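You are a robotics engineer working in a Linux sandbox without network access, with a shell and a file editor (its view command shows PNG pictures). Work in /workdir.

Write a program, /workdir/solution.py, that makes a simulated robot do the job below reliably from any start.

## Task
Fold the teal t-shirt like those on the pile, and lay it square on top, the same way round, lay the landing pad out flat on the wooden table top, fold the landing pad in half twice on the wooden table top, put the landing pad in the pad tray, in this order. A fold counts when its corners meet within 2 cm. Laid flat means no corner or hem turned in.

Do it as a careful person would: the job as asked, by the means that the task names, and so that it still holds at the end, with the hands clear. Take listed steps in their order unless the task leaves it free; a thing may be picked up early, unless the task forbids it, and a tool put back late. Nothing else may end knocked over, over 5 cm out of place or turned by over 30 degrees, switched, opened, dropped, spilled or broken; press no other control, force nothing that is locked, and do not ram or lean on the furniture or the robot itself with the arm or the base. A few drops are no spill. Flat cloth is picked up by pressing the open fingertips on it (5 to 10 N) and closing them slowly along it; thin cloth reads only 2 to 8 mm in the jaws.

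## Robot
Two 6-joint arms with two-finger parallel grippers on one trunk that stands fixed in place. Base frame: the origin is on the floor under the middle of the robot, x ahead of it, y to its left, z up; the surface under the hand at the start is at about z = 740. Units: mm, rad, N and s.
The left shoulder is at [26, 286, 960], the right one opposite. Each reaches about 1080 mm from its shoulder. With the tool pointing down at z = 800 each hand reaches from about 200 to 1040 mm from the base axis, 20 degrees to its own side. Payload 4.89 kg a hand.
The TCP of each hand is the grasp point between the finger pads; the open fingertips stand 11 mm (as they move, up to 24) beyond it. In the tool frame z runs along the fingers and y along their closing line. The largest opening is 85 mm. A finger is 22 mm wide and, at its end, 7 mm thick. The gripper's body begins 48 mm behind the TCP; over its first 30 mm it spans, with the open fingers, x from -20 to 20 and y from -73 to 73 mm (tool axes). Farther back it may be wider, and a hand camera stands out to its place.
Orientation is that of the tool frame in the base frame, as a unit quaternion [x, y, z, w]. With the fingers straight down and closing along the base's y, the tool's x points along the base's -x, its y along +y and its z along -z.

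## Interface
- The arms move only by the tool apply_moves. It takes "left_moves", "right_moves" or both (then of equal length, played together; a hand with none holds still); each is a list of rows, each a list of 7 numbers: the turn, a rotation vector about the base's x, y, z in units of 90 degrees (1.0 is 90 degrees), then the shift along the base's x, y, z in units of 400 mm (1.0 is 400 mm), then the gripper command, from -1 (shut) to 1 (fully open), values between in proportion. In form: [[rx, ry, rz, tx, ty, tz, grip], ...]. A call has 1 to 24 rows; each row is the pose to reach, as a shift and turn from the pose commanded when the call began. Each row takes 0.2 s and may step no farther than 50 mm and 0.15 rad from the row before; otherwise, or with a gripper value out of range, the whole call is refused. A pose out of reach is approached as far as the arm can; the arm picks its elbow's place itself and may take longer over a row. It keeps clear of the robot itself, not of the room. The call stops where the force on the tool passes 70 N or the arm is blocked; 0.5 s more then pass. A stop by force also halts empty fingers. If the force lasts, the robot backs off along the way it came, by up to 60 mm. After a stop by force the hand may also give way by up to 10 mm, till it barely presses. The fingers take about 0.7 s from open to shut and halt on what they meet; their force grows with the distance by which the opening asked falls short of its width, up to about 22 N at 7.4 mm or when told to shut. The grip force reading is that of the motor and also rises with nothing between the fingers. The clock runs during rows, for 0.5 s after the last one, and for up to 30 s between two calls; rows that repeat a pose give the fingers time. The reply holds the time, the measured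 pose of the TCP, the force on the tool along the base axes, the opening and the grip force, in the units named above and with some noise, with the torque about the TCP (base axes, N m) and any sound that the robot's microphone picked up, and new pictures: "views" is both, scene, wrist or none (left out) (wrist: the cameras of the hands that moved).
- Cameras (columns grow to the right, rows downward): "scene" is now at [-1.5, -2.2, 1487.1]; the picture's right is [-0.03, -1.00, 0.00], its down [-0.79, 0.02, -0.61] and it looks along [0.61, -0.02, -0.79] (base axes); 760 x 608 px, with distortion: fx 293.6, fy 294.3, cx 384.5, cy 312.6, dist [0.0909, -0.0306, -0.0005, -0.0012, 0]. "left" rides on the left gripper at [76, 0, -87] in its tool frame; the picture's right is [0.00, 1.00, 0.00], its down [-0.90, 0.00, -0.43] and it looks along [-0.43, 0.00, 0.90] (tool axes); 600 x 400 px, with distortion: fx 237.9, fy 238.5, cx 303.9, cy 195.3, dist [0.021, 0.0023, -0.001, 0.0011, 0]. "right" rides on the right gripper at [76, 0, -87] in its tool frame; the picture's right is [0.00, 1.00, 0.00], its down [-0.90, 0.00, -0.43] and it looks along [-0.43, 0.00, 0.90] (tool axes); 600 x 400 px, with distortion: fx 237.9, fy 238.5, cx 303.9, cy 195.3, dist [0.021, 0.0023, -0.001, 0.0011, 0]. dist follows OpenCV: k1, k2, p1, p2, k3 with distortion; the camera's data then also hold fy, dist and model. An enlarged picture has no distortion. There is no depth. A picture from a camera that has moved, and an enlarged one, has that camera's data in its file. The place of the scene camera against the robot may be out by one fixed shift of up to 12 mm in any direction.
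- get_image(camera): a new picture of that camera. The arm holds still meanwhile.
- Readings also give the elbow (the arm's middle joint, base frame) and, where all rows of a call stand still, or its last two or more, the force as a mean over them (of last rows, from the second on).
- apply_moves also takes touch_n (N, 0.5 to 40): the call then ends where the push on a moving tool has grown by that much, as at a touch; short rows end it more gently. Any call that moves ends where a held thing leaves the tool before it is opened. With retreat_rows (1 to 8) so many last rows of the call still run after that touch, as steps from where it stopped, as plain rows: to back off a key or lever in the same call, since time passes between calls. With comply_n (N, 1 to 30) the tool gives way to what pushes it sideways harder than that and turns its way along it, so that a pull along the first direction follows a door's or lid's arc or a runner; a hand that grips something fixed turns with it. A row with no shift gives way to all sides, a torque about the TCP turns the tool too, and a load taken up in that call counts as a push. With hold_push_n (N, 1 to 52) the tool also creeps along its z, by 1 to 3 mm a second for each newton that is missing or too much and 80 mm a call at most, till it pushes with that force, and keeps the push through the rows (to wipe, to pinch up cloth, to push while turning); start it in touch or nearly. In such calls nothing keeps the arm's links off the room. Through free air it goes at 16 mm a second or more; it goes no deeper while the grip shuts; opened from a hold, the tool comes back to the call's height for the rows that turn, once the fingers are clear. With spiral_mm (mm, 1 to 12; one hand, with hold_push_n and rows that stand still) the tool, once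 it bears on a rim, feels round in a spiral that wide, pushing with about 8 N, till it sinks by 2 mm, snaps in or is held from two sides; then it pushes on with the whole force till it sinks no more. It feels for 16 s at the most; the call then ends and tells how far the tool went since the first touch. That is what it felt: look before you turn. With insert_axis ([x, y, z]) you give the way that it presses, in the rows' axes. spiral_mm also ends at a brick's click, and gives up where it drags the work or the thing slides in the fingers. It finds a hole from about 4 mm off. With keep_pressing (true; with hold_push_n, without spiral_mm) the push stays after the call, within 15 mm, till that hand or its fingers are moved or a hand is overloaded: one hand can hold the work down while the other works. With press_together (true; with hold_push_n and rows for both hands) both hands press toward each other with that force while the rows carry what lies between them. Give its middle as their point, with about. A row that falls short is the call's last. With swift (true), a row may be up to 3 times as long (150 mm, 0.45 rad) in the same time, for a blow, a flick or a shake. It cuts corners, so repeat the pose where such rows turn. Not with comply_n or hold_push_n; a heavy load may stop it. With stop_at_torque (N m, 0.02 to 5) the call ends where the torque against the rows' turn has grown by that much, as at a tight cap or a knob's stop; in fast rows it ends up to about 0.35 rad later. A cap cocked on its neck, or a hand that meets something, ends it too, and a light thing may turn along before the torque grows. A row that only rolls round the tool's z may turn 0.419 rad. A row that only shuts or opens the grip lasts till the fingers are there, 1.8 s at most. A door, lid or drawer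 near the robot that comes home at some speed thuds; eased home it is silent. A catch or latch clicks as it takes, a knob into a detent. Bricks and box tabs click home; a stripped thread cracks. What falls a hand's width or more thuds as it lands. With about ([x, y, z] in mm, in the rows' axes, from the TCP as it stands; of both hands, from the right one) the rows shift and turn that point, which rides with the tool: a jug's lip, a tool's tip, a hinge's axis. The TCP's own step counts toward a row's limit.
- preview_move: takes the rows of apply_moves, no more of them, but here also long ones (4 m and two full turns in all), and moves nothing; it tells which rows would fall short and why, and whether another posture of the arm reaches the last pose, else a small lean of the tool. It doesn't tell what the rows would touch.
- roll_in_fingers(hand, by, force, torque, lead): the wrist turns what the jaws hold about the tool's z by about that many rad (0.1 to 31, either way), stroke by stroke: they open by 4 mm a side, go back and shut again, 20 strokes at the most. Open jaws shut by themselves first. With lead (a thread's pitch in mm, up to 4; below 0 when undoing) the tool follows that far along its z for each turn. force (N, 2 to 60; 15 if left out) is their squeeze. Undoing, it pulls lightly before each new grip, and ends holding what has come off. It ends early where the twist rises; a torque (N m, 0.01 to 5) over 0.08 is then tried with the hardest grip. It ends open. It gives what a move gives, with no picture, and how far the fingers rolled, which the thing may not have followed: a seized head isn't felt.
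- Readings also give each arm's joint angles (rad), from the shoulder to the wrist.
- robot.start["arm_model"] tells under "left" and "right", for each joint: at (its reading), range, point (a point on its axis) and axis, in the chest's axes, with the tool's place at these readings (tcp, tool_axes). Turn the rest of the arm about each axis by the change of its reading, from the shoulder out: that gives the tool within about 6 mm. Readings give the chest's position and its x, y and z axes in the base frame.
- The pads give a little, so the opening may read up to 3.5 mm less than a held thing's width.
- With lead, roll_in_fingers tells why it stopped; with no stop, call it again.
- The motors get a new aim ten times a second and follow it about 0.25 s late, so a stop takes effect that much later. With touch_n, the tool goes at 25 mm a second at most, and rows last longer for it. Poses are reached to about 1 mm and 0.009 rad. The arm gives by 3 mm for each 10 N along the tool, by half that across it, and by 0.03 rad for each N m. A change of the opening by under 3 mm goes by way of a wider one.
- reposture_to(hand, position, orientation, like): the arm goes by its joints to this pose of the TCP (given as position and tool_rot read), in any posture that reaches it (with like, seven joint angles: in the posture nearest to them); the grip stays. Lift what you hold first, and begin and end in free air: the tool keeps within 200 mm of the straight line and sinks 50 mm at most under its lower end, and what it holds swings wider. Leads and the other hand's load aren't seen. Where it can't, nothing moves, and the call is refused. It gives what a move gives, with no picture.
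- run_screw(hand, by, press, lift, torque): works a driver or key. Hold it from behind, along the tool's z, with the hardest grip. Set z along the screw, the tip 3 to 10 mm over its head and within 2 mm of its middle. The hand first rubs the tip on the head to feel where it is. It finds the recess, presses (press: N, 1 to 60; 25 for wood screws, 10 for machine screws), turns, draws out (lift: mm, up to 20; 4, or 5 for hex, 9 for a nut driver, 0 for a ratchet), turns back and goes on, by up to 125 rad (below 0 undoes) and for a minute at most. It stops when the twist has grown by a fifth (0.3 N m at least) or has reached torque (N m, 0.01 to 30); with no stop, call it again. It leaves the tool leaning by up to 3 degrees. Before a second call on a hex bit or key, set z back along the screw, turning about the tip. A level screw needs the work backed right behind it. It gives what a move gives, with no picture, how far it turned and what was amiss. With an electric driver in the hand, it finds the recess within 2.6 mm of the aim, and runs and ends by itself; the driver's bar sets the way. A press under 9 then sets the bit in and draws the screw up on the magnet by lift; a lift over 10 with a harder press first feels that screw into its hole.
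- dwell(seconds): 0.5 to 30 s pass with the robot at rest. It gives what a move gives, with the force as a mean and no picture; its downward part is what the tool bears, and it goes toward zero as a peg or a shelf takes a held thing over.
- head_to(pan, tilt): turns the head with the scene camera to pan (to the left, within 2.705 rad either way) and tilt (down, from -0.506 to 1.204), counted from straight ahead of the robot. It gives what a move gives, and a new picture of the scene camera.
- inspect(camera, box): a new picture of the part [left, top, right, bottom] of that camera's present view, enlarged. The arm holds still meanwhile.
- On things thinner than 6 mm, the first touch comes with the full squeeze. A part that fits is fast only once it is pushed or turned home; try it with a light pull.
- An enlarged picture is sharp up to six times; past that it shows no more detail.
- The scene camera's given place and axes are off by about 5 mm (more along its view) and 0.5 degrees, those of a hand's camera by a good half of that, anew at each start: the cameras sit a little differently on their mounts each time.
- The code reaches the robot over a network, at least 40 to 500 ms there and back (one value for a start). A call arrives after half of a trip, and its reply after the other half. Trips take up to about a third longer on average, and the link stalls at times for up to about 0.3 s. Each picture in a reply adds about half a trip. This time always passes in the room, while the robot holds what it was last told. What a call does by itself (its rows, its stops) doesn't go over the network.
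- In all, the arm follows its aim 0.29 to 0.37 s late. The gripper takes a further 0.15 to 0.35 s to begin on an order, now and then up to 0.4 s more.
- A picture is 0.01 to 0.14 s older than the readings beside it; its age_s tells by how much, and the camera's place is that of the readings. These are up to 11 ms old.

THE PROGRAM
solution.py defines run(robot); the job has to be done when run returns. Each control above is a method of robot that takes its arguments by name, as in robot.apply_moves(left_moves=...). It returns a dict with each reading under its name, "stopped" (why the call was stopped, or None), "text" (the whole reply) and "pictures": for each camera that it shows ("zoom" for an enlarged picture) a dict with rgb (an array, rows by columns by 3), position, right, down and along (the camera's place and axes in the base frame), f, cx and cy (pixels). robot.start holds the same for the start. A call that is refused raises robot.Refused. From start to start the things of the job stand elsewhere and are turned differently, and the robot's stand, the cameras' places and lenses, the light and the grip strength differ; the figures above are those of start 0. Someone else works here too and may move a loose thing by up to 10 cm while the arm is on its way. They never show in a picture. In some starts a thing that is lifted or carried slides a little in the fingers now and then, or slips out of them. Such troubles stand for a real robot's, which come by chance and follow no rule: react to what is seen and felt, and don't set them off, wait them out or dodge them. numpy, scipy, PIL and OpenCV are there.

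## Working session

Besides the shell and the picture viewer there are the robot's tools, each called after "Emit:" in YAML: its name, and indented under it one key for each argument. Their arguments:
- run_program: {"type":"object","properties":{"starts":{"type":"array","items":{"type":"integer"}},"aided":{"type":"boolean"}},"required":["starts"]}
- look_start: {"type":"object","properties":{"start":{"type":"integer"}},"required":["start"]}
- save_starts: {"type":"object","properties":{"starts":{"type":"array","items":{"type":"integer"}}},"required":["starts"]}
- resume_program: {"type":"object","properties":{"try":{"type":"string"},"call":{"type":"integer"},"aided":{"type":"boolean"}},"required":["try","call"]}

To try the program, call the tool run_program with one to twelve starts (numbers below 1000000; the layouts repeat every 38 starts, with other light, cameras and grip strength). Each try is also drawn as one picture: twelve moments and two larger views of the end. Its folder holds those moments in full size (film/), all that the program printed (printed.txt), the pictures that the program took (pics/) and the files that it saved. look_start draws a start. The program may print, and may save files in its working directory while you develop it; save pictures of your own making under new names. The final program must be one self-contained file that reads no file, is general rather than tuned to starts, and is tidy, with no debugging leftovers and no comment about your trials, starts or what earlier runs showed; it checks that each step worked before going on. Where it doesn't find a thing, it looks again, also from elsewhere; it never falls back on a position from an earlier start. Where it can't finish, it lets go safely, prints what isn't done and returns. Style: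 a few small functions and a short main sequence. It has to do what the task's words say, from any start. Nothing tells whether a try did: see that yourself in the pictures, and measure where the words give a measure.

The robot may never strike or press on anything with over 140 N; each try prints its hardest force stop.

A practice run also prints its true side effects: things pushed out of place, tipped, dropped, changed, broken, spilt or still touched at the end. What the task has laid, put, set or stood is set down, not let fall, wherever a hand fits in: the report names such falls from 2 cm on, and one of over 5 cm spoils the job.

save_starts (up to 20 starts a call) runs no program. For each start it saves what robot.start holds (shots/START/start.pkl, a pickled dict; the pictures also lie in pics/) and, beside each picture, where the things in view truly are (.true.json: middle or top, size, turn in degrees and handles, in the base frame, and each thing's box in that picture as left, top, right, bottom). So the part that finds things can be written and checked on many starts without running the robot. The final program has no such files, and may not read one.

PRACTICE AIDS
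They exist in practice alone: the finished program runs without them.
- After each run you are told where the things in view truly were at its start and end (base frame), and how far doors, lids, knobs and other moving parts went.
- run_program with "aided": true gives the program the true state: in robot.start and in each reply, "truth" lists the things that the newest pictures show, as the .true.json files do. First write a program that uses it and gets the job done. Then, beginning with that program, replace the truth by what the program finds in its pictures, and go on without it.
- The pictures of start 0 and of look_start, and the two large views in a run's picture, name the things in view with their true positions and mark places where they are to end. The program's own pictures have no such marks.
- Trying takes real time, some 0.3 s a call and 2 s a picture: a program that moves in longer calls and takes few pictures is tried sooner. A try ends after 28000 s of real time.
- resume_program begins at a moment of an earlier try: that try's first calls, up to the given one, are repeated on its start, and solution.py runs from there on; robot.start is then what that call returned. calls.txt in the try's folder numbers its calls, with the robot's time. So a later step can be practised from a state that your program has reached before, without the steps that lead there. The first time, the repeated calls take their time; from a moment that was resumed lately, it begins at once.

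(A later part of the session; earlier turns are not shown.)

```bash
cd /workdir && cat src/00_head.py src/10_arms.py src/20_eye.py
```

```text
"""Folds the t-shirt onto the pile; lays the landing pad out, folds it twice and puts it in its tray.

Every fold is made alike: two hands pinch the cloth on the fold line, lift it till it hangs, and lay it down again.
"""
import itertools

import cv2
import numpy as np
from scipy import ndimage
from scipy.optimize import least_squares
from scipy.spatial.transform import Rotation as Rot

HANDS = ("left", "right")
SIDE = {"left": 1, "right": -1}
SHOULDER = {hand: np.array([60.0, 420.0 * side, 960.0]) for hand, side in SIDE.items()}
UP = np.array([0.0, 0.0, 1.0])
QUARTER = np.pi / 2
TABLE = 740.0               # height of the table top
TIP = 24.0                  # shut fingertips beyond the TCP
REACH = 803.0               # usable stretch from shoulder to wrist
PAD_SIDE = 380.0
PILE_TOP = 42.0
TRAY_RIM = 35.0
TRAY_FLOOR = 4.0
MEET = 20.0                 # corners this close count as meeting


class Failed(Exception):
    """A step did not work out."""


def require(condition, otherwise):
    if not condition:
        raise Failed(otherwise)


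# ---------------------------------------------------------------- geometry

def unit(angle):
    return np.array([np.cos(angle), np.sin(angle)])


def heading(v):
    return float(np.arctan2(v[1], v[0]))


def wrap(angle, period=2 * np.pi):
    return (angle + period / 2) % period - period / 2


def area(outline):
    return cv2.contourArea(np.float32(outline))


def hull(outline):
    return cv2.convexHull(np.float32(outline))[:, 0]


def depth(outline, point):
    """How far the point lies inside the outline."""
    return cv2.pointPolygonTest(np.float32(outline), (float(point[0]), float(point[1])), True)


def evenly(outline, step=3.0):
    ring = np.vstack([outline, outline[:1]])
    way = np.r_[0, np.cumsum(np.linalg.norm(np.diff(ring, axis=0), axis=1))]
    return np.stack([np.interp(np.arange(0, way[-1] + 1e-6, step), way, axis) for axis in ring.T], 1)


class Frame:
    """A rectangle on the table: u runs along its angle, v to the left of that."""

    def __init__(self, centre, angle, size=(0, 0)):
        self.centre, self.angle, self.size = np.array(centre, float), angle, np.array(size, float)
        self.axes = np.array([unit(angle), unit(angle + QUARTER)])

    @classmethod
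    def fitted(cls, outline, near):
        """The rectangle that follows an outline's sides, with u the direction closest to `near`."""
        chords = (outline - np.roll(outline, 12, 0)) @ [1, 1j]
        axes = cls((0, 0), near + wrap(np.angle((chords ** 4).sum()) / 4 - near, QUARTER))
        low, high = np.percentile(axes.local(outline), [5, 95], axis=0)
        return cls(axes.at(*(low + high) / 2), axes.angle, high - low)

    def at(self, u, v=0.0):
        return self.centre + (u, v) @ self.axes

    def local(self, points):
        return (points - self.centre) @ self.axes.T

    def turned(self, quarters):
        return Frame(self.centre, self.angle + quarters * QUARTER, np.roll(self.size, quarters))

    def lengthwise(self):
        """The same rectangle with u along its long side, away from the robot."""
        return self.turned(-1 if self.angle > 0 else 1) if self.size[1] > 1.4 * self.size[0] else self

    def edges(self, outline, u):
        """The v of the outline's left and right edge at u."""
        local = self.local(outline)
        off = np.abs(local[:, 0] - u)
        across = local[off < off.min() + 5, 1]
        return np.array([across.max(), across.min()])

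    def rim(self):
        return evenly(self.centre + np.array([(1, 1), (-1, 1), (-1, -1), (1, -1)]) * self.size / 2 @ self.axes, 24)


# ---------------------------------------------------------------- arms

def pose(xy, height, yaw=0.0, lean=(0, 0), opening=0.0):
    """Fingertips at xy and height over the table; the wrist leans toward `lean` (rad)."""
    return np.array([xy[0], xy[1], height, yaw, lean[0], lean[1], opening], float)


def moved(p, by=(0, 0, 0), opening=None):
    return np.r_[p[:3] + by, p[3:6], p[6] if opening is None else opening]


def shortfall(opening):
    """How far open fingertips stay short of shut ones."""
    return 13 * (opening / 85) ** 2.3


def rotation(p):
    return Rot.from_rotvec([-p[5], p[4], 0]) * Rot.from_quat([-np.sin(p[3] / 2), np.cos(p[3] / 2), 0, 0])


def tcp(p):
    return p[:3] + TABLE * UP - rotation(p).apply(TIP * UP)


def arm_shape(hand, p):
    """The arm's stretch, its pan angle and balls (x, y, z, radius) that cover its links."""
    tx, ty, tz = rotation(p).as_matrix().T
    base = SHOULDER[hand]
    tip = p[:3] + TABLE * UP
    wrist = tip - 266 * tz
    span = max(np.hypot(*(wrist - base)[:2]), 135)
    pan = heading(wrist - base) + SIDE[hand] * np.arcsin(134 / span)
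    out, left = np.r_[unit(pan), 0], np.r_[unit(pan + np.pi / 2), 0]
    inward = -SIDE[hand] * left
    link = np.cross(tz, left)
    link /= np.linalg.norm(link)
    knuckle = wrist - 100 * link
    far, high = (knuckle - base) @ out, (knuckle - base)[2]
    stretch = np.hypot(far, high)
    rise = np.arctan2(high, far) + np.arccos(np.clip((stretch ** 2 + 425 ** 2 - 392 ** 2) / (850 * stretch), -1, 1))
    elbow = base + 425 * (np.cos(rise) * out + np.sin(rise) * UP)
    rods = [(base - 120 * UP, base, 70, 3), (base, base + 150 * inward, 90, 3),
            (base + 138 * inward, elbow + 138 * inward, 64, 9), (elbow, elbow + 150 * inward, 98, 3),
            (elbow, knuckle - 127 * inward, 44, 9), (knuckle - 145 * inward, knuckle, 44, 4),
            (knuckle - 20 * link, wrist, 44, 4), (wrist - 20 * tz, tip - 110 * tz, 44, 5),
            (tip - 90 * tz - 42 * ty, tip - 90 * tz + 42 * ty, 26, 3),
            (tip - 115 * tz + 50 * tx, tip - 115 * tz + 80 * tx, 25, 2), (tip - 50 * tz, tip - 12 * tz, 18, 2)]
    balls = [np.c_[np.linspace(a, b, n), np.full(n, r)] for a, b, r, n in rods]
    return stretch, pan, np.vstack(balls)


def reaching(hand, p):
    """The pose, leaned toward the shoulder as far as it takes to reach it."""
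    home = SHOULDER[hand][:2] - p[:2]
    p = p.copy()
    for _ in range(40):
        if arm_shape(hand, p)[0] <= REACH:
            break
        p[4:6] += 0.03 * home / np.linalg.norm(home)
    return p


def arm_gap(step):
    a, b = (arm_shape(h, step[h])[2] for h in HANDS)
    return (np.linalg.norm(a[:, None, :3] - b[None, :, :3], axis=2) - a[:, None, 3] - b[None, :, 3]).min()


def eased(step, gap=15):
    """The step, with the wrists leaned so that the arms reach it and keep apart."""
    for lean in np.arange(0, 0.5, 0.04):
        poses = {h: reaching(h, p + pose((0, 0), 0, 0, (0, SIDE[h] * lean))) for h, p in step.items()}
        if len(poses) < 2 or arm_gap(poses) > gap:
            break
    return poses


def straight(start, end, pace):
    """The rows from one step to another."""
    change = {h: end[h] - start[h] for h in start}
    n = int(max(max(np.linalg.norm(d[:3]) / pace, np.linalg.norm(d[3:6]) / 0.11) for d in change.values())) + 1
    return [{h: start[h] + change[h] * (i + 1) / n for h in start} for i in range(n)]


def feasible(step, spare=70):
    """Whether the two arms can take these poses with little leaning."""
    for hand, p in step.items():
        stretch, pan, _ = arm_shape(hand, p)
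        cramped = np.linalg.norm(p[:2] - SHOULDER[hand][:2]) < 308
        if cramped or stretch > REACH + spare + 0.2 * p[2] or abs(p[3] - pan) > 3:
            return False
    return arm_gap({h: reaching(h, p) for h, p in step.items()}) > 15


class Arms:
    """Moves the hands through poses, each step given as {hand: pose}."""

    def __init__(self, robot):
        self.robot, self.state, self.laden = robot, robot.start, {}
        self.grip = {h: self.opening(h) if self.opening(h) > 18 else 0.0 for h in HANDS}

    def opening(self, hand):
        return self.state[hand + "_opening"]

    def at(self, hand):
        rot = Rot.from_quat(self.state[hand + "_tool_rot"])
        back = -rot.apply(UP)
        lean = back[:2] / np.sinc(np.arccos(min(back[2], 1.0)) / np.pi)
        ahead = (Rot.from_rotvec([lean[1], -lean[0], 0]) * rot).apply([-1, 0, 0])
        tip = np.array(self.state[hand + "_position"]) - TIP * back
        pan = -SIDE[hand] * self.state[hand + "_joint angles"][0]
        return pose(tip, tip[2] - TABLE, pan + wrap(heading(ahead) - pan), lean, self.grip[hand])

    def play(self, rows, **options):
        moves = {}
        for h in rows[0]:
            now = self.at(h)
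            moves[h + "_moves"] = [np.r_[(rotation(r[h]) * rotation(now).inv()).as_rotvec() / (np.pi / 2),
                                         (tcp(r[h]) - tcp(now)) / 400,
                                         np.clip(r[h][6] / 42.5 - 1, -1, 1)].tolist() for r in rows]
        self.state = self.robot.apply_moves(**moves, **options)
        self.grip.update({h: p[6] for h, p in rows[-1].items()})

    def go(self, *steps, pace=42):
        """Runs through the steps at `pace` mm a row, and goes on if cloth slips from a hand."""
        rows = [{h: self.at(h) for h in steps[0]}]
        for step in steps:
            way = straight(rows[-1], eased(step), pace)
            if len(step) == 2 and min(map(arm_gap, way)) < 10:
                way = straight(rows[-1], eased(min(way, key=arm_gap), 30), pace)
                way += straight(way[-1], eased(step), pace)
            rows += way
        del rows[0]
        while rows:
            self.play(rows[:24])
            misses = [max(np.linalg.norm((self.at(h) - p)[:6] * np.repeat([1, 150], 3)) for h, p in row.items())
                      for row in rows[:24]]
            if "left the tool" in (self.state["stopped"] or ""):
                return self.go(*rows[np.argmin(misses):], pace=pace + 1)
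            require(not self.state["stopped"] and misses[-1] < 16, "an arm was held up")
            rows = rows[24:]

    def park(self, aside=0):
        """Takes the hands out of the head camera's view."""
        self.put_down()
        risen = {h: pose(p, max(p[2], 150), p[3]) for h, p in zip(HANDS, map(self.at, HANDS))}
        parked = {"left": pose((560 - aside, 580 + aside), 300), "right": pose((560 - aside, -680 - aside / 2), 300)}
        if any(np.linalg.norm(risen[h][:3] - parked[h][:3]) > 10 for h in HANDS):
            self.go(risen, parked)

    def holding(self, hands):
        return all(self.opening(h) > 0.8 for h in hands)

    def tension(self):
        """The pull of what is stretched between the hands."""
        pull = np.subtract(self.state["right_wrist_force"], self.state["left_wrist_force"])
        return pull[:2] @ unit(heading(self.at("left") - self.at("right"))) / 2

    def let_go(self, opening):
        opened = {h: moved(self.at(h), opening=opening) for h in self.laden}
        self.laden = {}
        self.play([opened])
        self.go({h: moved(p, -rotation(p).apply(40 * UP)) for h, p in opened.items()}, pace=15)

    def put_down(self):
        """Takes whatever the hands hold back to where it lay, lowers it till they touch, and lets go."""
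        if self.laden:
            self.go({h: np.r_[p[:2], self.at(h)[2], p[3:6], 0] for h, p in self.laden.items()})
            now = {h: self.at(h) for h in self.laden}
            self.play(straight(now, {h: moved(p, min(15 - p[2], 0) * UP) for h, p in now.items()}, 20), touch_n=4)
            self.let_go(50)


# ---------------------------------------------------------------- pictures

# log(red / green) and log(blue / green), counted from those of the wood
TINTS = {"wood": (0, 0), "face": (0.43, -0.49), "back": (0.43, -0.17), "grey": (-0.22, 0.35),
         "teal": (-0.8, 0.42), "blue": (-0.69, 0.9), "joint": (-0.58, 0.57)}
COLOURS = {"t-shirt": ["teal"], "pad": ["face", "back"], "tray": ["blue"]}


def project(cam, points):
    seen = (np.asarray(points, float) - cam["position"]) @ np.c_[cam["right"], cam["down"], cam["along"]]
    flat = seen[..., :2] / np.maximum(seen[..., 2:], 1)
    k1, k2 = cam.get("dist", (0, 0))[:2]
    r2 = np.minimum((flat ** 2).sum(-1, keepdims=True), 2)
    return flat * (1 + k1 * r2 + k2 * r2 ** 2) * cam["f"] + (cam["cx"], cam["cy"])


def raised(xy, height):
    xy = np.atleast_2d(xy)
    return np.c_[xy, np.full(len(xy), TABLE + height)]


def corrected(cam, error):
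    turn = Rot.from_rotvec(error[3:])
    return {**cam, "position": cam["position"] + error[:3], **{k: turn.apply(cam[k]) for k in ("right", "down", "along")}}


def morph(mask, how, size):
    return cv2.morphologyEx(np.uint8(mask), how, cv2.getStructuringElement(cv2.MORPH_ELLIPSE, (size | 1, size | 1)))


class View:
    """An undistorted picture with its pixels sorted by colour."""

    def __init__(self, cam):
        self.cam = cam
        self.logs = np.log(cv2.GaussianBlur(np.float32(cam["rgb"]), (0, 0), 1) + 4)
        tint = self.logs[..., ::2] - self.logs[..., 1:2]
        wood = np.abs(tint - (0.24, -0.39)).max(-1) < 0.16
        tint -= np.median(tint[wood], 0) if wood.any() else (0.24, -0.39)
        self.light = self.logs[..., 1] - np.median(self.logs[wood | ~wood.any(), 1])
        self.kind = np.argmin([np.linalg.norm(tint - t, axis=-1) for t in TINTS.values()], 0)
        self.kind[self.mask("wood") & (self.light < -0.9)] = list(TINTS).index("grey")

    def mask(self, *tints):
        return np.isin(self.kind, [list(TINTS).index(t) for t in tints])

    def share(self, tints, places, height=0):
        """The part of these places on the table that shows one of the tints."""
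        pixels = project(self.cam, raised(places, height))
        return ndimage.map_coordinates(np.float32(self.mask(*tints)), pixels.T[::-1], order=0).mean()

    def on_plane(self, pixels, height):
        c = self.cam
        flat = (np.atleast_2d(pixels) - (c["cx"], c["cy"])) / c["f"]
        rays = flat @ [c["right"], c["down"]] + c["along"]
        return c["position"][:2] + rays[:, :2] * (TABLE + height - c["position"][2]) / np.minimum(rays[:, 2:], -0.05)

    def traced(self, mask, height, least):
        """The outlines in mm of a mask's patches of at least that area, the largest first."""
        found = sorted(cv2.findContours(mask, cv2.RETR_EXTERNAL, cv2.CHAIN_APPROX_NONE)[0], key=cv2.contourArea)
        outlines = [self.on_plane(c[:, 0], height) for c in found[::-1]]
        return [evenly(o) for o in outlines if area(o) > least and np.linalg.norm(o.mean(0)) < 1400]

    def outlines(self, tints, height, least=12000):
        """The outlines of the patches of these tints with their white print."""
        mask = morph(self.mask(*tints), cv2.MORPH_OPEN, 3)
        white = self.mask("grey") & (self.light > 0) & morph(mask, cv2.MORPH_DILATE, int(self.cam["f"] / 22))
        if "face" in tints:
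            mask = morph(mask | morph(white, cv2.MORPH_OPEN, 3), cv2.MORPH_CLOSE, 7)
        return self.traced(mask, height, least)

    def layers(self, height):
        """The outlines of the stretches of the pad's face that no edge crosses."""
        light = self.logs[..., :2].mean(-1)
        edges = ndimage.gaussian_gradient_magnitude(light - ndimage.gaussian_filter(light, 4), 1) > 6 / self.cam["f"]
        return self.traced(morph(self.mask("face") & ~edges, cv2.MORPH_OPEN, 7), height, 300)


class Eye:
    """Finds things on the table in enlarged pictures."""

    def __init__(self, robot, arms):
        self.robot, self.arms, self.error, self.pan = robot, arms, np.zeros(6), None

    def turn(self, pan):
        if pan != self.pan:
            self.pan, self.scene = pan, self.robot.head_to(pan=pan - 0.1, tilt=0.92)["pictures"]["scene"]

    def look(self, places=None, height=0):
        size = np.array(self.scene["rgb"].shape[1::-1])
        box = np.r_[0, 0, size]
        if places is not None:
            pixels = project(self.scene, raised(places, height))
            low = np.clip(pixels.min(0) - 25, 0, size - 60)
            box = np.r_[low, np.clip(pixels.max(0) + 25, low + 60, size)]
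        zoom = self.robot.inspect(camera="scene", box=box.astype(int).tolist())["pictures"]["zoom"]
        return View(corrected(zoom, self.error))

    def from_hand(self, hand, box=(0, 0, 600, 400)):
        return View(self.robot.inspect(camera=hand, box=list(box))["pictures"]["zoom"])

    def find(self, thing, height, near=None):
        """The outline of a thing: the patch of its colour that is nearest to a place, or else the largest."""
        for aside, pan in ((0, 0), (200, 0), (200, 0.45), (200, -0.45)):
            self.arms.park(aside)
            self.turn(pan)
            patches = self.look().outlines(COLOURS[thing], height)
            patches = [o for o in patches if near is None or depth(o, near) > -90]
            if not patches:
                continue
            rough = patches[0] if near is None else max(patches, key=lambda o: depth(o, near))
            self.view = self.look(rough, height)
            patches = [o for o in self.view.outlines(COLOURS[thing], height) if depth(hull(o), rough.mean(0)) > 0]
            if patches:
                return patches[0]
        raise Failed(f"the {thing} is nowhere to be seen")

    def confirm(self, outline, height):
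        """Makes sure that no bare table shows where a thing was seen."""
        inward = outline.mean(0) - outline
        inside = outline + 10 * inward / np.linalg.norm(inward, axis=1, keepdims=True)
        inside = [p for p in inside if depth(outline, p) > 5]
        require(self.look(outline, height).share(["wood"], inside, height) < 0.11, "something has been moved")

    def fingertip(self, p):
        """The camera, the end of the dark fingers at pose p, and the pixel where it shows."""
        view = self.look(Frame(p[:2], 0, (120, 120)).rim(), p[2])
        end = p[:3] + TABLE * UP + rotation(p).apply([11, 0, -7])
        at, back = project(view.cam, [end, end - rotation(p).apply(UP)])
        steps = np.array([at - back, (at - back)[::-1] * (-1, 1)])
        light = view.logs.max(-1)
        pixels = np.stack(np.indices(light.shape)[::-1], -1)
        ahead, aside = np.moveaxis((pixels - at) @ np.linalg.inv(steps), -1, 0)
        near = (np.abs(aside) < 45) & (np.abs(ahead + 10) < 45)
        dark = (light < np.percentile(light[near], 3) + 0.4) & ~view.mask("teal", "blue")
        dark = near & (morph(dark, cv2.MORPH_OPEN, 7) > 0)
        if not dark.any():
            return None
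        last = np.percentile(ahead[dark], 99.5)
        middle = np.percentile(aside[dark & (ahead > last - 10)], [3, 97]).mean()
        return view.cam, end, at + (last, middle) @ steps

    def calibrate(self):
        """Finds how the head camera sits on its mount, from where it sees the fingertips."""
        self.turn(0)
        sights = []
        for spots in (((720, 200), (720, -400)), ((470, 130), (520, -330)), ((480, -80), (740, -240))):
            self.arms.go({h: pose(xy, 90, heading(xy), 0.45 * unit(heading(xy))) for h, xy in zip(HANDS, spots)})
            sights += filter(None, (self.fingertip(self.arms.at(h)) for h in HANDS))
        scale = np.repeat([8, 0.008], 3)

        def misfit(e):
            return np.concatenate([e] + [(project(corrected(c, e * scale), p) - seen) * 1000 / c["f"] for c, p, seen in sights])
        rough = least_squares(misfit, np.zeros(6), loss="soft_l1").x
        self.error += least_squares(misfit, rough, loss="cauchy", f_scale=2).x * scale
```

```bash
cd /workdir && cat src/30_cloth.py src/40_shirt.py
```

```text
# ---------------------------------------------------------------- handling cloth

# Ways to lay hanging cloth down: (u, height, lean along u, v) of the hands, in the frame that the cloth is to fill
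SIDES_UNDER = [(120, 345, 0, 0), (-75, 151, 0, 0), (70, 14, 0.6, 0)]
HEM_UNDER = [(130, 205, 0, 0), (120, 195, 0, 0), (-95, 25, -0.6, 0)]
SPREAD = [(-220, 460, 0, 0), (-215, 350, 0, 0), (119, 45, 0, 0), (159, 12, 0, 0)]
DOUBLED = [(-150, 210, 0, 25), (-85, 160, 0, 25), (-10, 85, 0.3, 13), (75, 11, 0.6, 0)]
QUARTERED = np.multiply(DOUBLED, (1, 1, 1, 0))
# Ways to draw a pack into its place: (u, height) of the hand, counted from where it belongs
ONTO_PILE = [(-110, PILE_TOP + 58), (-22, PILE_TOP + 52), (-2, PILE_TOP + 20)]
INTO_TRAY = [(-136, TRAY_RIM + 37), (-41, TRAY_RIM + 10), (14, 12)]
# Turns of the two hands that make their jaws close along u, or across it
CLOSING = (0, 0, 0.33, 0.67, 1, 1, 1)
ALONG, ACROSS = (-QUARTER, QUARTER), (0, 0)


def abreast(frame, half, u, height, lean=0.0, v=0.0, turns=ALONG, opening=0.0):
    """Both hands side by side in a frame, leaning apart if they are close."""
    splay = np.interp(half, (90, 130), (0.2, 0)) * abs(np.sin(turns[0]))
    return {h: pose(frame.at(u, v + SIDE[h] * half), height, frame.angle + turn, (lean, SIDE[h] * splay) @ frame.axes, opening)
            for h, turn in zip(HANDS, turns)}


def between(left, right):
    """The frame and the half distance of two hands at these places."""
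    return Frame((left + right) / 2, wrap(heading(left - right) - QUARTER)), np.linalg.norm(left - right) / 2


class Bench:
    """The robot at its table."""

    def __init__(self, robot):
        self.arms = Arms(robot)
        self.eye = Eye(robot, self.arms)
        self.table, self.seen, self.pinched = None, {}, []

    def find(self, thing, height, near=None):
        self.seen[thing] = self.eye.find(thing, height, near)
        return self.seen[thing]

    def room(self, thing, wishes, steps):
        """The frame nearest to one of the wishes that is free for a thing and lets the arms run steps(frame)."""
        others = [hull(o) for name, o in self.seen.items() if name != thing]
        shifts = itertools.product(range(-300, 301, 30), range(-510, 511, 30), range(-300, 301, 75))
        for margin, (x, y, turn), wish in itertools.product((25, 0), sorted(shifts, key=np.linalg.norm), wishes):
            frame = Frame(wish.centre + (x, y), wish.angle + turn / 500, wish.size)
            if (all(depth(self.table, p) > margin and all(depth(o, p) < -10 - margin for o in others) for p in frame.rim())
                    and all(map(feasible, steps(frame)))):
                return frame
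        raise Failed(f"there is no room for the {thing}")

    def approach(self, thing, grips):
        """Brings the hands over their places, and makes sure that the thing is still there."""
        self.arms.go(*({h: moved(p, z * UP) for h, p in grips.items()} for z in (130, 65)))
        self.eye.confirm(self.seen[thing], min(p[2] for p in grips.values()))

    def pinch(self, grips, toward=None, push=7.5):
        """Presses the open fingers on the cloth and shuts them; a finger on the side `toward` stays in its place."""
        arms = self.arms
        self.pinched = [p[:2] for p in grips.values()]
        arms.go({h: moved(p, rotation(p).apply(shortfall(p[6]) * UP)) for h, p in grips.items()}, pace=25)
        now = arms.laden = {h: arms.at(h) for h in grips}
        shut = {h: moved(p, opening=0) for h, p in now.items()}
        for h, p in now.items() if toward is not None else ():
            jaws = unit(p[3] + QUARTER)
            shut[h][:2] += np.sign((toward - p[:2]) @ jaws) * (p[6] / 2 - 3) * jaws
        arms.play([{h: p + part * (shut[h] - p) for h, p in now.items()}
                   for part in ((0, 0, 1, 1) if toward is None else CLOSING)], hold_push_n=push)
        arms.play([{h: moved(arms.at(h), 1.5 * UP) for h in grips}] * 3)
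        require(arms.holding(grips), "a pinch missed the cloth")

    def unpinch(self, opening, height):
        """Sets the fingertips on the table and opens them along it, which takes the pleat out."""
        now = {h: self.arms.at(h) for h in self.arms.laden}
        self.arms.go(*({h: moved(p, (height - shortfall(o) - p[2]) * UP, o) for h, p in now.items()}
                       for o in (0, 0, opening / 2, opening, opening + 10)), pace=8)
        self.arms.let_go(opening + 10)

    def wipe(self, thing, start, end, push=6):
        """Presses shut fingers on the cloth and slides it along the table."""
        self.approach(thing, start)
        self.arms.go(start, pace=25)
        start, end = eased(start), eased(end)
        self.arms.play([{h: p + (end[h] - p) * part for h, p in start.items()}
                        for part in np.r_[0, 0, np.linspace(0, 1, 14)]], hold_push_n=push)
        self.arms.go({h: moved(self.arms.at(h), 50 * UP) for h in end})

    def take(self, thing, left, right, height=2, turns=ALONG, slack=15):
        """Pinches cloth at two places, raises it a little and draws it taut."""
        frame, half = between(left, right)
        inward = 21 if turns == ACROSS else 0
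        grips = abreast(frame, half, 0, height, turns=turns, opening=48)
        self.approach(thing, grips)
        self.pinch(grips, frame.centre if inward else None)
        half -= inward
        for half in np.arange(half, half + slack + 1, 3 if slack < 20 else 6):
            self.arms.go(*[abreast(frame, half, 0, 60, turns=turns)] * 4)
            require(self.arms.holding(HANDS), f"the {thing} slipped out")
            if self.arms.tension() > 2:
                break

    def lay(self, thing, wishes, way):
        """Lifts what both hands hold till it hangs, and lays it down near one of the wishes."""
        here, half = between(*(self.arms.at(h)[:2] for h in HANDS))
        half -= max(self.arms.tension() - 4, 0) / 1.5
        turns = [self.arms.at(h)[3] - here.angle for h in HANDS]

        def steps(frame):
            return [abreast(frame, half, *point, turns) for point in way]
        frame = self.room(thing, wishes, lambda f: steps(f) + [abreast(f.lengthwise(), f.size.min() / 2 - 20, 0, 0)])
        first, *rest = steps(frame)
        halfway = Frame((3 * here.centre + frame.at(way[0][0])) / 4, (3 * here.angle + frame.angle) / 4)
        self.arms.go(abreast(halfway, half, 0, way[0][1], turns=turns), *[first] * 5, pace=28)
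        self.arms.go(*rest, pace=18 if way[0][1] < 300 else 22)
        self.pinched = [p[:2] for p in rest[-1].values()]
        return frame

    def smooth_out(self, ahead):
        """Undoes the pleats of two pinches: the fingers open on the table while the hands move apart."""
        frame, half = between(*(self.arms.at(h)[:2] for h in HANDS))
        self.arms.go(abreast(frame, half, 0, 2, turns=ACROSS), pace=10)
        self.arms.play([eased(abreast(frame, half + 27 * part, ahead * u, 2 - 4 * part ** 2, turns=ACROSS, opening=54 * part))
                        for part, u in zip((0, 0, 0.2, 0.4, 0.6, 0.8, 1, 1, 1, 1), (0,) * 7 + (7, 14, 21))], hold_push_n=5)
        self.arms.let_go(54)

    def tow(self, hand, pack, goal, onto, way):
        """Draws the folded cloth that a hand holds from the frame `pack` up into the frame `goal`."""
        held = self.arms.at(hand)

        def at(frame, ahead, height):
            return {hand: pose(frame.at(*pack.local(held[:2]) + (ahead, 0)), height, held[3] + frame.angle - pack.angle)}
        run_up = np.clip(-goal.local(pack.centre)[0] - 40, 140, 240)
        self.arms.go(at(pack, 5, held[2] + 47), at(goal, -run_up, way[0][1]), pace=18)
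        require(self.arms.holding([hand]), "the cloth slipped out")
        self.eye.confirm(self.seen[onto], 20)
        self.arms.go(*(at(goal, *point) for point in way), pace=16)
        self.arms.let_go(30)


# ---------------------------------------------------------------- the t-shirt

def survey(bench):
    bench.eye.calibrate()
    bench.arms.park()
    wood = bench.eye.look().outlines(["wood"], 0)
    require(wood, "the table is nowhere to be seen")
    bench.table = hull(np.vstack(wood))
    bench.find("tray", TRAY_RIM - 10)
    bench.find("pad", 2)
    bench.find("t-shirt", 3)
    return find_pile(bench, PILE_TOP - 8)


def find_pile(bench, height):
    """The frame of what tops the pile, as the right hand's camera sees it from above."""
    def seen_from(place):
        bench.arms.go({"right": pose(place + (25, 0), 290, 0, (0.1, 0), 85)})
        patches = bench.eye.from_hand("right").outlines(COLOURS["t-shirt"], height)
        return [o for o in patches if "t-shirt" not in bench.seen or depth(bench.seen["t-shirt"], o.mean(0)) < -40]
    for place in np.array([(520, -650), (600, -400), (650, -100)]):
        for rough in seen_from(place):
            for outline in seen_from(rough.mean(0)):
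                if depth(outline, rough.mean(0)) > 0:
                    bench.seen["pile"] = outline
                    return Frame.fitted(outline, 0)
    raise Failed("the pile is nowhere to be seen")


def fold_sides(bench, pile):
    """Lifts the shirt by its left fold line and lays it down with both sides underneath."""
    outline = bench.find("t-shirt", 3)
    shirt = Frame.fitted(outline, pile.angle)
    hem = -shirt.size[0] / 2
    line = shirt.edges(outline, hem + 100).mean() + 0.45 * pile.size[1]
    shoulder, hem = shirt.turned(-1).edges(outline, -line)
    bench.take("t-shirt", shirt.at(hem + 16, line), shirt.at(shoulder - 18, line), 4, (-QUARTER, -QUARTER))
    wish = Frame(shirt.at(30, -40), 0.87, (pile.size[1], shoulder - hem))
    laid = bench.lay("t-shirt", [wish], SIDES_UNDER)
    bench.arms.let_go(26)
    strip = Frame.fitted(bench.find("t-shirt", 10, laid.centre), laid.angle - QUARTER)
    require(abs(strip.size[1] - pile.size[1]) < 45 and strip.size[0] > 1.7 * pile.size[0], "the shirt's sides are not folded")
    return strip


def fold_across(bench, strip, pile):
    """Lifts the strip by its middle and lays it beside the pile, the hem under the neck."""
    outline = bench.find("t-shirt", 10, strip.centre)
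    strip = Frame.fitted(outline, strip.angle)
    left, right = strip.edges(outline, 0)
    bench.take("t-shirt", strip.at(0, left - 20), strip.at(0, right + 20), 8, slack=0)
    laid = bench.lay("t-shirt", [Frame(pile.at(0, 340), pile.angle, pile.size)], HEM_UNDER)
    bench.arms.let_go(26)
    pack = Frame.fitted(bench.find("t-shirt", 16, laid.centre), laid.angle)
    require(np.abs(pack.size - pile.size).max() < 45, "the shirt is not folded across")
    return pack


def stack(bench, pack):
    pack = Frame.fitted(bench.find("t-shirt", 16, pack.centre), pack.angle)
    pile = find_pile(bench, PILE_TOP - 8)
    grip = {"right": pose(pack.at(0, 38 - pack.size[1] / 2), 14, pack.angle, opening=56)}
    bench.approach("t-shirt", grip)
    bench.pinch(grip)
    bench.tow("right", pack.turned(-1), pile.turned(-1), "pile", ONTO_PILE)
    del bench.seen["t-shirt"]
    bench.arms.park()
    top = find_pile(bench, PILE_TOP + 16)
    require(np.linalg.norm(top.centre - pile.centre) < 30 and (top.size < pile.size + 45).all(), "the shirt is not square on the pile")
```

```bash
cd /workdir && cat src/50_flat.py src/60_fold.py src/70_job.py
```

```text
# ---------------------------------------------------------------- laying the landing pad out

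def corners(outline):
    """The outline's pointed corners: their tips, their inward directions and how far they are from square."""
    before, after = (np.roll(outline, k, 0) - outline for k in (10, -10))
    sense = np.sign(cv2.contourArea(np.float32(outline), True))
    angles = np.angle((before @ [1, 1j]) / (after @ [1, 1j])) * sense % (2 * np.pi)
    tips = np.flatnonzero((angles == ndimage.minimum_filter1d(angles, 21, mode="wrap")) & (angles < 2.4))
    return [(outline[i], unit(heading(before[i] + after[i])), abs(angles[i] - QUARTER)) for i in tips]


def farthest(outline, angle):
    return outline[np.argmax(outline @ unit(angle))]


def printed(bench, outline, place):
    """The part of the pad around a place that shows white print."""
    around = [p for p in place + np.mgrid[-100:101:5, -100:101:5].reshape(2, -1).T if depth(outline, p) > 5]
    return bench.eye.view.share(["grey"], around, 4)


def in_the_clear(bench, place):
    return depth(bench.table, place) > 25 and depth(bench.seen["tray"], place) < -50


def open_space(bench):
    return bench.room("pad", [Frame((560, -30), 0, (PAD_SIDE + 20, PAD_SIDE + 20))], lambda frame: [])


def draw_in(bench, outline):
    """Slides the pad by its leading part toward the open table, holding the tray down if the two touch."""
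    way = heading(open_space(bench).centre - outline.mean(0))
    place = farthest(outline, way)
    place = place + 50 * unit(heading(outline.mean(0) - place))
    tray, holding = bench.seen["tray"], {}
    if max(depth(tray, p) for p in outline) > -25:
        holding = {"left": pose(tray.mean(0) + 70 * unit(heading(outline.mean(0) - tray.mean(0))), TRAY_FLOOR + 2)}
    hand = "left" if place[1] > 0 and not holding else "right"
    bench.wipe("pad", {**holding, hand: pose(place, 3)}, {**holding, hand: pose(place + 130 * unit(way), 3)}, 10)


def draw_out(bench, outline):
    """Opens a gathered pad by sliding its two near corners apart, as standing folds may hide the far ones."""
    line, half = between(*(farthest(outline, a) - 20 * unit(a) for a in (1.5 * QUARTER, 2.5 * QUARTER)))

    def apart(frame):
        return [abreast(frame, PAD_SIDE / 2 - 12, 0, 3, turns=ACROSS)]
    goal = bench.room("pad", [Frame(line.at(10, -120), line.angle, (40, PAD_SIDE))], apart)
    bench.wipe("pad", abreast(line, half, 0, 3, turns=ACROSS), *apart(goal), 5)


def corner_grips(bench, outline):
    """Places to pinch at the two corners that most likely end one edge and have not been pleated."""
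    choices = []
    outer = [corner for corner in corners(outline) if depth(hull(outline), corner[0]) < 5]
    for (left, into_left, odd_left), (right, into_right, odd_right) in itertools.permutations(outer, 2):
        frame, half = between(left, right)
        grips = [left + 22 * into_left - 22 * frame.axes[1], right + 22 * into_right + 22 * frame.axes[1]]
        line, apart = between(*grips)
        if 70 < half < 210 and abs(frame.angle) < 1 and all(feasible(abreast(line, apart - w, 0, 0, turns=ACROSS), 0) for w in (0, 20)):
            body = frame.local(outline)[:, 0]
            pleats = sum(np.linalg.norm(p - q) < 70 for p in grips for q in bench.pinched)
            cramped = sum(not in_the_clear(bench, p) for p in grips)
            flaws = 40 * (odd_left + odd_right + abs(frame.angle) + cramped) + 100 * pleats + 20 * (body.mean() > 0)
            choices.append((2 * half - 2 * min(body.max(), -body.min()) - flaws, grips))
    return max(choices, key=lambda choice: choice[0])[1] if choices else []


def hang_out(bench):
    """Lifts the pad by two corners and lays it down face up."""
    outline = bench.find("pad", 2)
    grips = corner_grips(bench, outline)
    if not (grips and all(in_the_clear(bench, p) for p in grips)):
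        draw_in(bench, outline)
        raise Failed("the pad's corners were not free")
    line, half = between(*grips)
    face_up = printed(bench, outline, outline.mean(0)) > 0.03
    ahead = 1 if (line.local(outline.mean(0))[0] < 0) == face_up else -1
    bench.take("pad", *grips, turns=ACROSS, slack=0.7 * PAD_SIDE - half)
    laid = bench.lay("pad", [Frame((560, -30), 0, (PAD_SIDE + 20, PAD_SIDE + 20))], np.multiply(SPREAD, (ahead, 1, 1, 1)))
    bench.smooth_out(ahead)
    return laid


def lay_flat(bench):
    bench.find("tray", TRAY_RIM - 10)
    outline = bench.find("pad", 2)
    if area(outline) < 0.45 * PAD_SIDE ** 2:
        draw_out(bench, outline)
    laid = attempt(4, hang_out, bench)
    outline = bench.find("pad", 2)
    flat = Frame.fitted(outline, laid.angle)
    rim = Frame(flat.centre, flat.angle, (PAD_SIDE, PAD_SIDE)).rim()
    require(min(depth(outline, p) for p in rim) > -20 and area(outline) > 0.95 * PAD_SIDE ** 2, "the pad does not lie flat")
    return flat


def shake_out(bench):
    """Lifts the pad by the top layer of one of its own corners, far from the print, till all folds fall open."""
    outline = bench.find("pad", 4)
    free = [corner for corner in corners(outline) if in_the_clear(bench, corner[0] + 42 * corner[1])]
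    require(free, "the pad's corners are not free")
    tip, inward, _ = min(free, key=lambda corner: printed(bench, outline, corner[0]) + 0.03 * corner[2])
    grip = {"left": pose(tip + 42 * inward, 4, wrap(heading(inward), np.pi), opening=46)}
    bench.approach("pad", grip)
    bench.pinch(grip)
    space = open_space(bench)
    bench.arms.go({"left": moved(grip["left"], 250 * UP, 0)}, {"left": pose(space.at(-120, 170), 580, -0.8)}, pace=30)
    bench.arms.go({"left": pose(space.at(-130, 150), 470, -0.8)}, {"left": pose(space.at(160, -160), 20, -0.8)}, pace=22)
    bench.unpinch(46, 3)


# ---------------------------------------------------------------- folding the landing pad

def corner_stack(bench, stack, floor):
    """The top layer's corner and the corners that show beside it, in the frame `stack`, whose u points out of the pad."""
    bench.arms.go({"left": pose(stack.at(-35), 80, wrap(stack.angle - np.pi), opening=60)}, pace=30)
    view = bench.eye.from_hand("left", (200, 70, 410, 228))
    layers, whole = view.layers(floor + 5), view.outlines(COLOURS["pad"], floor + 2, 500)
    require(layers and whole, "the pad's corners are not where they were")
    top = stack.local(farthest(layers[0], stack.angle)) + (2, 0)
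    tips = [stack.local(tip) for tip, inward, _ in corners(evenly(whole[0], 0.6)) if inward @ stack.axes[0] < -0.6]
    return top, [tip for tip in tips if np.linalg.norm(tip - top) > 5 and tip[0] > -30]


def even_corners(bench, angle, floor=0, enough=13):
    """Shifts the top layer till the corners that lie at this angle from the pad's middle meet."""
    stack = Frame(farthest(bench.find("pad", floor + 3), angle), angle)
    yaw = wrap(angle - np.pi)
    bench.arms.go({"left": pose(stack.at(-35), 140, yaw, opening=60)})
    for shifts in range(5):
        top, others = corner_stack(bench, stack, floor)
        apart = max(np.linalg.norm(a - b) for a in others + [top] for b in others + [top])
        shift = np.mean(others or [top], 0) - (4, 0) - top
        require(apart < 55, "the pad's corners are far apart")
        if apart < enough or np.linalg.norm(shift) < 6 or shifts == 4:
            return apart
        bench.pinch({"left": pose(stack.at(*top - (42, 0)), floor + 8, yaw, opening=44)}, push=5)
        bench.arms.go(*({"left": pose(stack.at(*top - (42, 0) + part * shift), floor + 18, yaw)} for part in (0, 0.7)), pace=8)
        bench.unpinch(44, floor + 7)


def fold_once(bench, flat):
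    """Lifts the pad by its middle, lays it down doubled and rolls the fold flat at both ends."""
    outline = bench.find("pad", 2)
    flat = Frame.fitted(outline, flat.angle)
    left, right = flat.edges(outline, 0)
    bench.take("pad", flat.at(-5, left - 17), flat.at(1, right + 17))
    laid = bench.lay("pad", [Frame((545, 10), -0.7, (PAD_SIDE / 2, PAD_SIDE))], DOUBLED)
    bench.arms.let_go(26)
    half = Frame.fitted(bench.find("pad", 5), laid.angle)
    fold = half.size[0] / 2
    bench.arms.go(abreast(half, 150, fold - 35, 120), abreast(half, 150, fold - 35, 6), pace=30)
    bench.arms.go(abreast(half, 150, fold + 5, 6), abreast(half, 150, fold + 15, 50), pace=6)
    return Frame.fitted(bench.find("pad", 5), laid.angle)


def take_doubled(bench, half, tries):
    """Pinches the doubled pad across its middle, the left hand where the lower layer shows beside the upper one."""
    arms, lean = bench.arms, 0.12
    outline = bench.find("pad", 5)
    frame = Frame.fitted(outline, half.angle + QUARTER)
    left, right = frame.edges(outline, 0)
    edge = Frame(frame.at(next(tries), left), frame.angle)
    arms.go(*({"left": pose(edge.at(0, v), z, frame.angle - QUARTER, lean * frame.axes[1], 56)} for v, z in ((-11, 130), (-31, 60))))
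    view = bench.eye.from_hand("left")
    places = [edge.at(u, v) for u in range(-35, 36, 5) for v in np.arange(-50, 30, 0.5)]
    lower, upper = (80 * view.share(tints, places, 2) - 50 for tints in (["face", "back", "grey"], ["face", "grey"]))
    require(abs(lower) < 15, "something has been moved")
    on_edge = pose(edge.at(0, min(upper + 8, lower - 3) + HEEL - 11), 3, frame.angle - QUARTER, lean * frame.axes[1], 56)
    line, apart = between(on_edge[:2], frame.at(0, right + 6))
    grips = {**abreast(line, apart, 0, 4, opening=56), "left": on_edge}
    bench.approach("pad", grips)
    bench.pinch(grips)
    lifted = {h: moved(p, 14 * UP, 0) for h, p in grips.items()}
    arms.go(*[lifted] * 3, pace=12)
    if arms.opening("left") < 3.3 or not arms.holding(HANDS):
        arms.go({**lifted, "left": moved(lifted["left"], np.r_[min(lower - upper - 13, 0) * frame.axes[1], 0])})
        bench.unpinch(56, 4)
        raise Failed("a layer of the pad was missed")
    arms.go(abreast(line, apart, 0, 60))


def fold_again(bench, half):
    """Folds the doubled pad and lays it before the tray, the new fold toward it."""
    tray = Frame.fitted(bench.find("tray", TRAY_RIM - 10), QUARTER / 2)
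    attempt(6, take_doubled, bench, half, itertools.cycle((0, 3, -2)))
    wishes = [Frame(side.at(-310), side.angle, (PAD_SIDE / 2, PAD_SIDE / 2)) for side in map(tray.turned, (-1, 0, 1))]
    laid = bench.lay("pad", wishes, QUARTERED)
    bench.arms.let_go(26)
    return Frame.fitted(bench.find("pad", 10), laid.angle)


def fold_pad(bench, first):
    if not next(first, False):
        attempt(3, shake_out, bench)
    half = attempt(3, fold_once, bench, attempt(4, lay_flat, bench))
    require(np.abs(half.size - (PAD_SIDE / 2, PAD_SIDE)).max() < 25, "the first fold came out askew")
    for turn in (1.5, 2.5):
        require(attempt(3, even_corners, bench, half.angle + turn * QUARTER, 0, 19) < MEET, "the first fold's corners do not meet")
    pack = fold_again(bench, half)
    require(np.abs(pack.size - PAD_SIDE / 2).max() < 28, "the second fold came out askew")
    require(attempt(3, even_corners, bench, pack.angle + 1.5 * QUARTER) < MEET, "the second fold's corners do not meet")
    return pack


def put_in_tray(bench, pack):
    outline = bench.find("pad", 10)
    pack = Frame.fitted(outline, pack.angle)
    tray = Frame.fitted(bench.find("tray", TRAY_RIM - 10), heading(bench.seen["tray"].mean(0) - pack.at(-200)))
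    fold = pack.turned(-1).edges(outline, -14)[0]
    grip = {"left": pose(pack.at(fold - 10, 14), 8, wrap(pack.angle + QUARTER - 0.3, np.pi) + 0.3, opening=52)}
    bench.approach("pad", grip)
    bench.pinch(grip, pack.centre)
    bench.tow("left", pack, Frame(tray.at(0, -10), tray.angle), "tray", INTO_TRAY)
    require((np.abs(tray.local(bench.find("pad", 14))) < tray.size / 2 - 5).all(), "the pad is not inside the tray")
    return tray


HEEL = 0


# ---------------------------------------------------------------- the job

def attempt(tries, step, bench, *known):
    """Repeats a step till it works; after a failure the hands first set down what they hold."""
    for left in reversed(range(tries)):
        try:
            return step(bench, *known)
        except (Failed, bench.arms.robot.Refused) as why:
            print(f"{step.__name__}: {why}")
            bench.arms.put_down()
            require(left, why)


def run(robot):
    bench = Bench(robot)
    to_do = ["fold the t-shirt", "lay it on the pile", "lay out and fold the landing pad", "put it in the tray"]
    try:
        pile = attempt(2, survey, bench)
        strip = attempt(3, fold_sides, bench, pile)
        shirt = attempt(3, fold_across, bench, strip, pile)
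        to_do.pop(0)
        attempt(3, stack, bench, shirt)
        to_do.pop(0)
        pad = attempt(4, fold_pad, bench, iter([True]))
        to_do.pop(0)
        tray = attempt(3, put_in_tray, bench, pad)
        apart = attempt(3, even_corners, bench, tray.angle + 1.5 * QUARTER, TRAY_FLOOR)
        bench.arms.park()
        require(apart < MEET, "the corners do not meet in the tray")
        print("The job is done.")
    except (Failed, robot.Refused) as why:
        print(f"Gave up, as {why}. Not done: {', '.join(to_do)}.")
```

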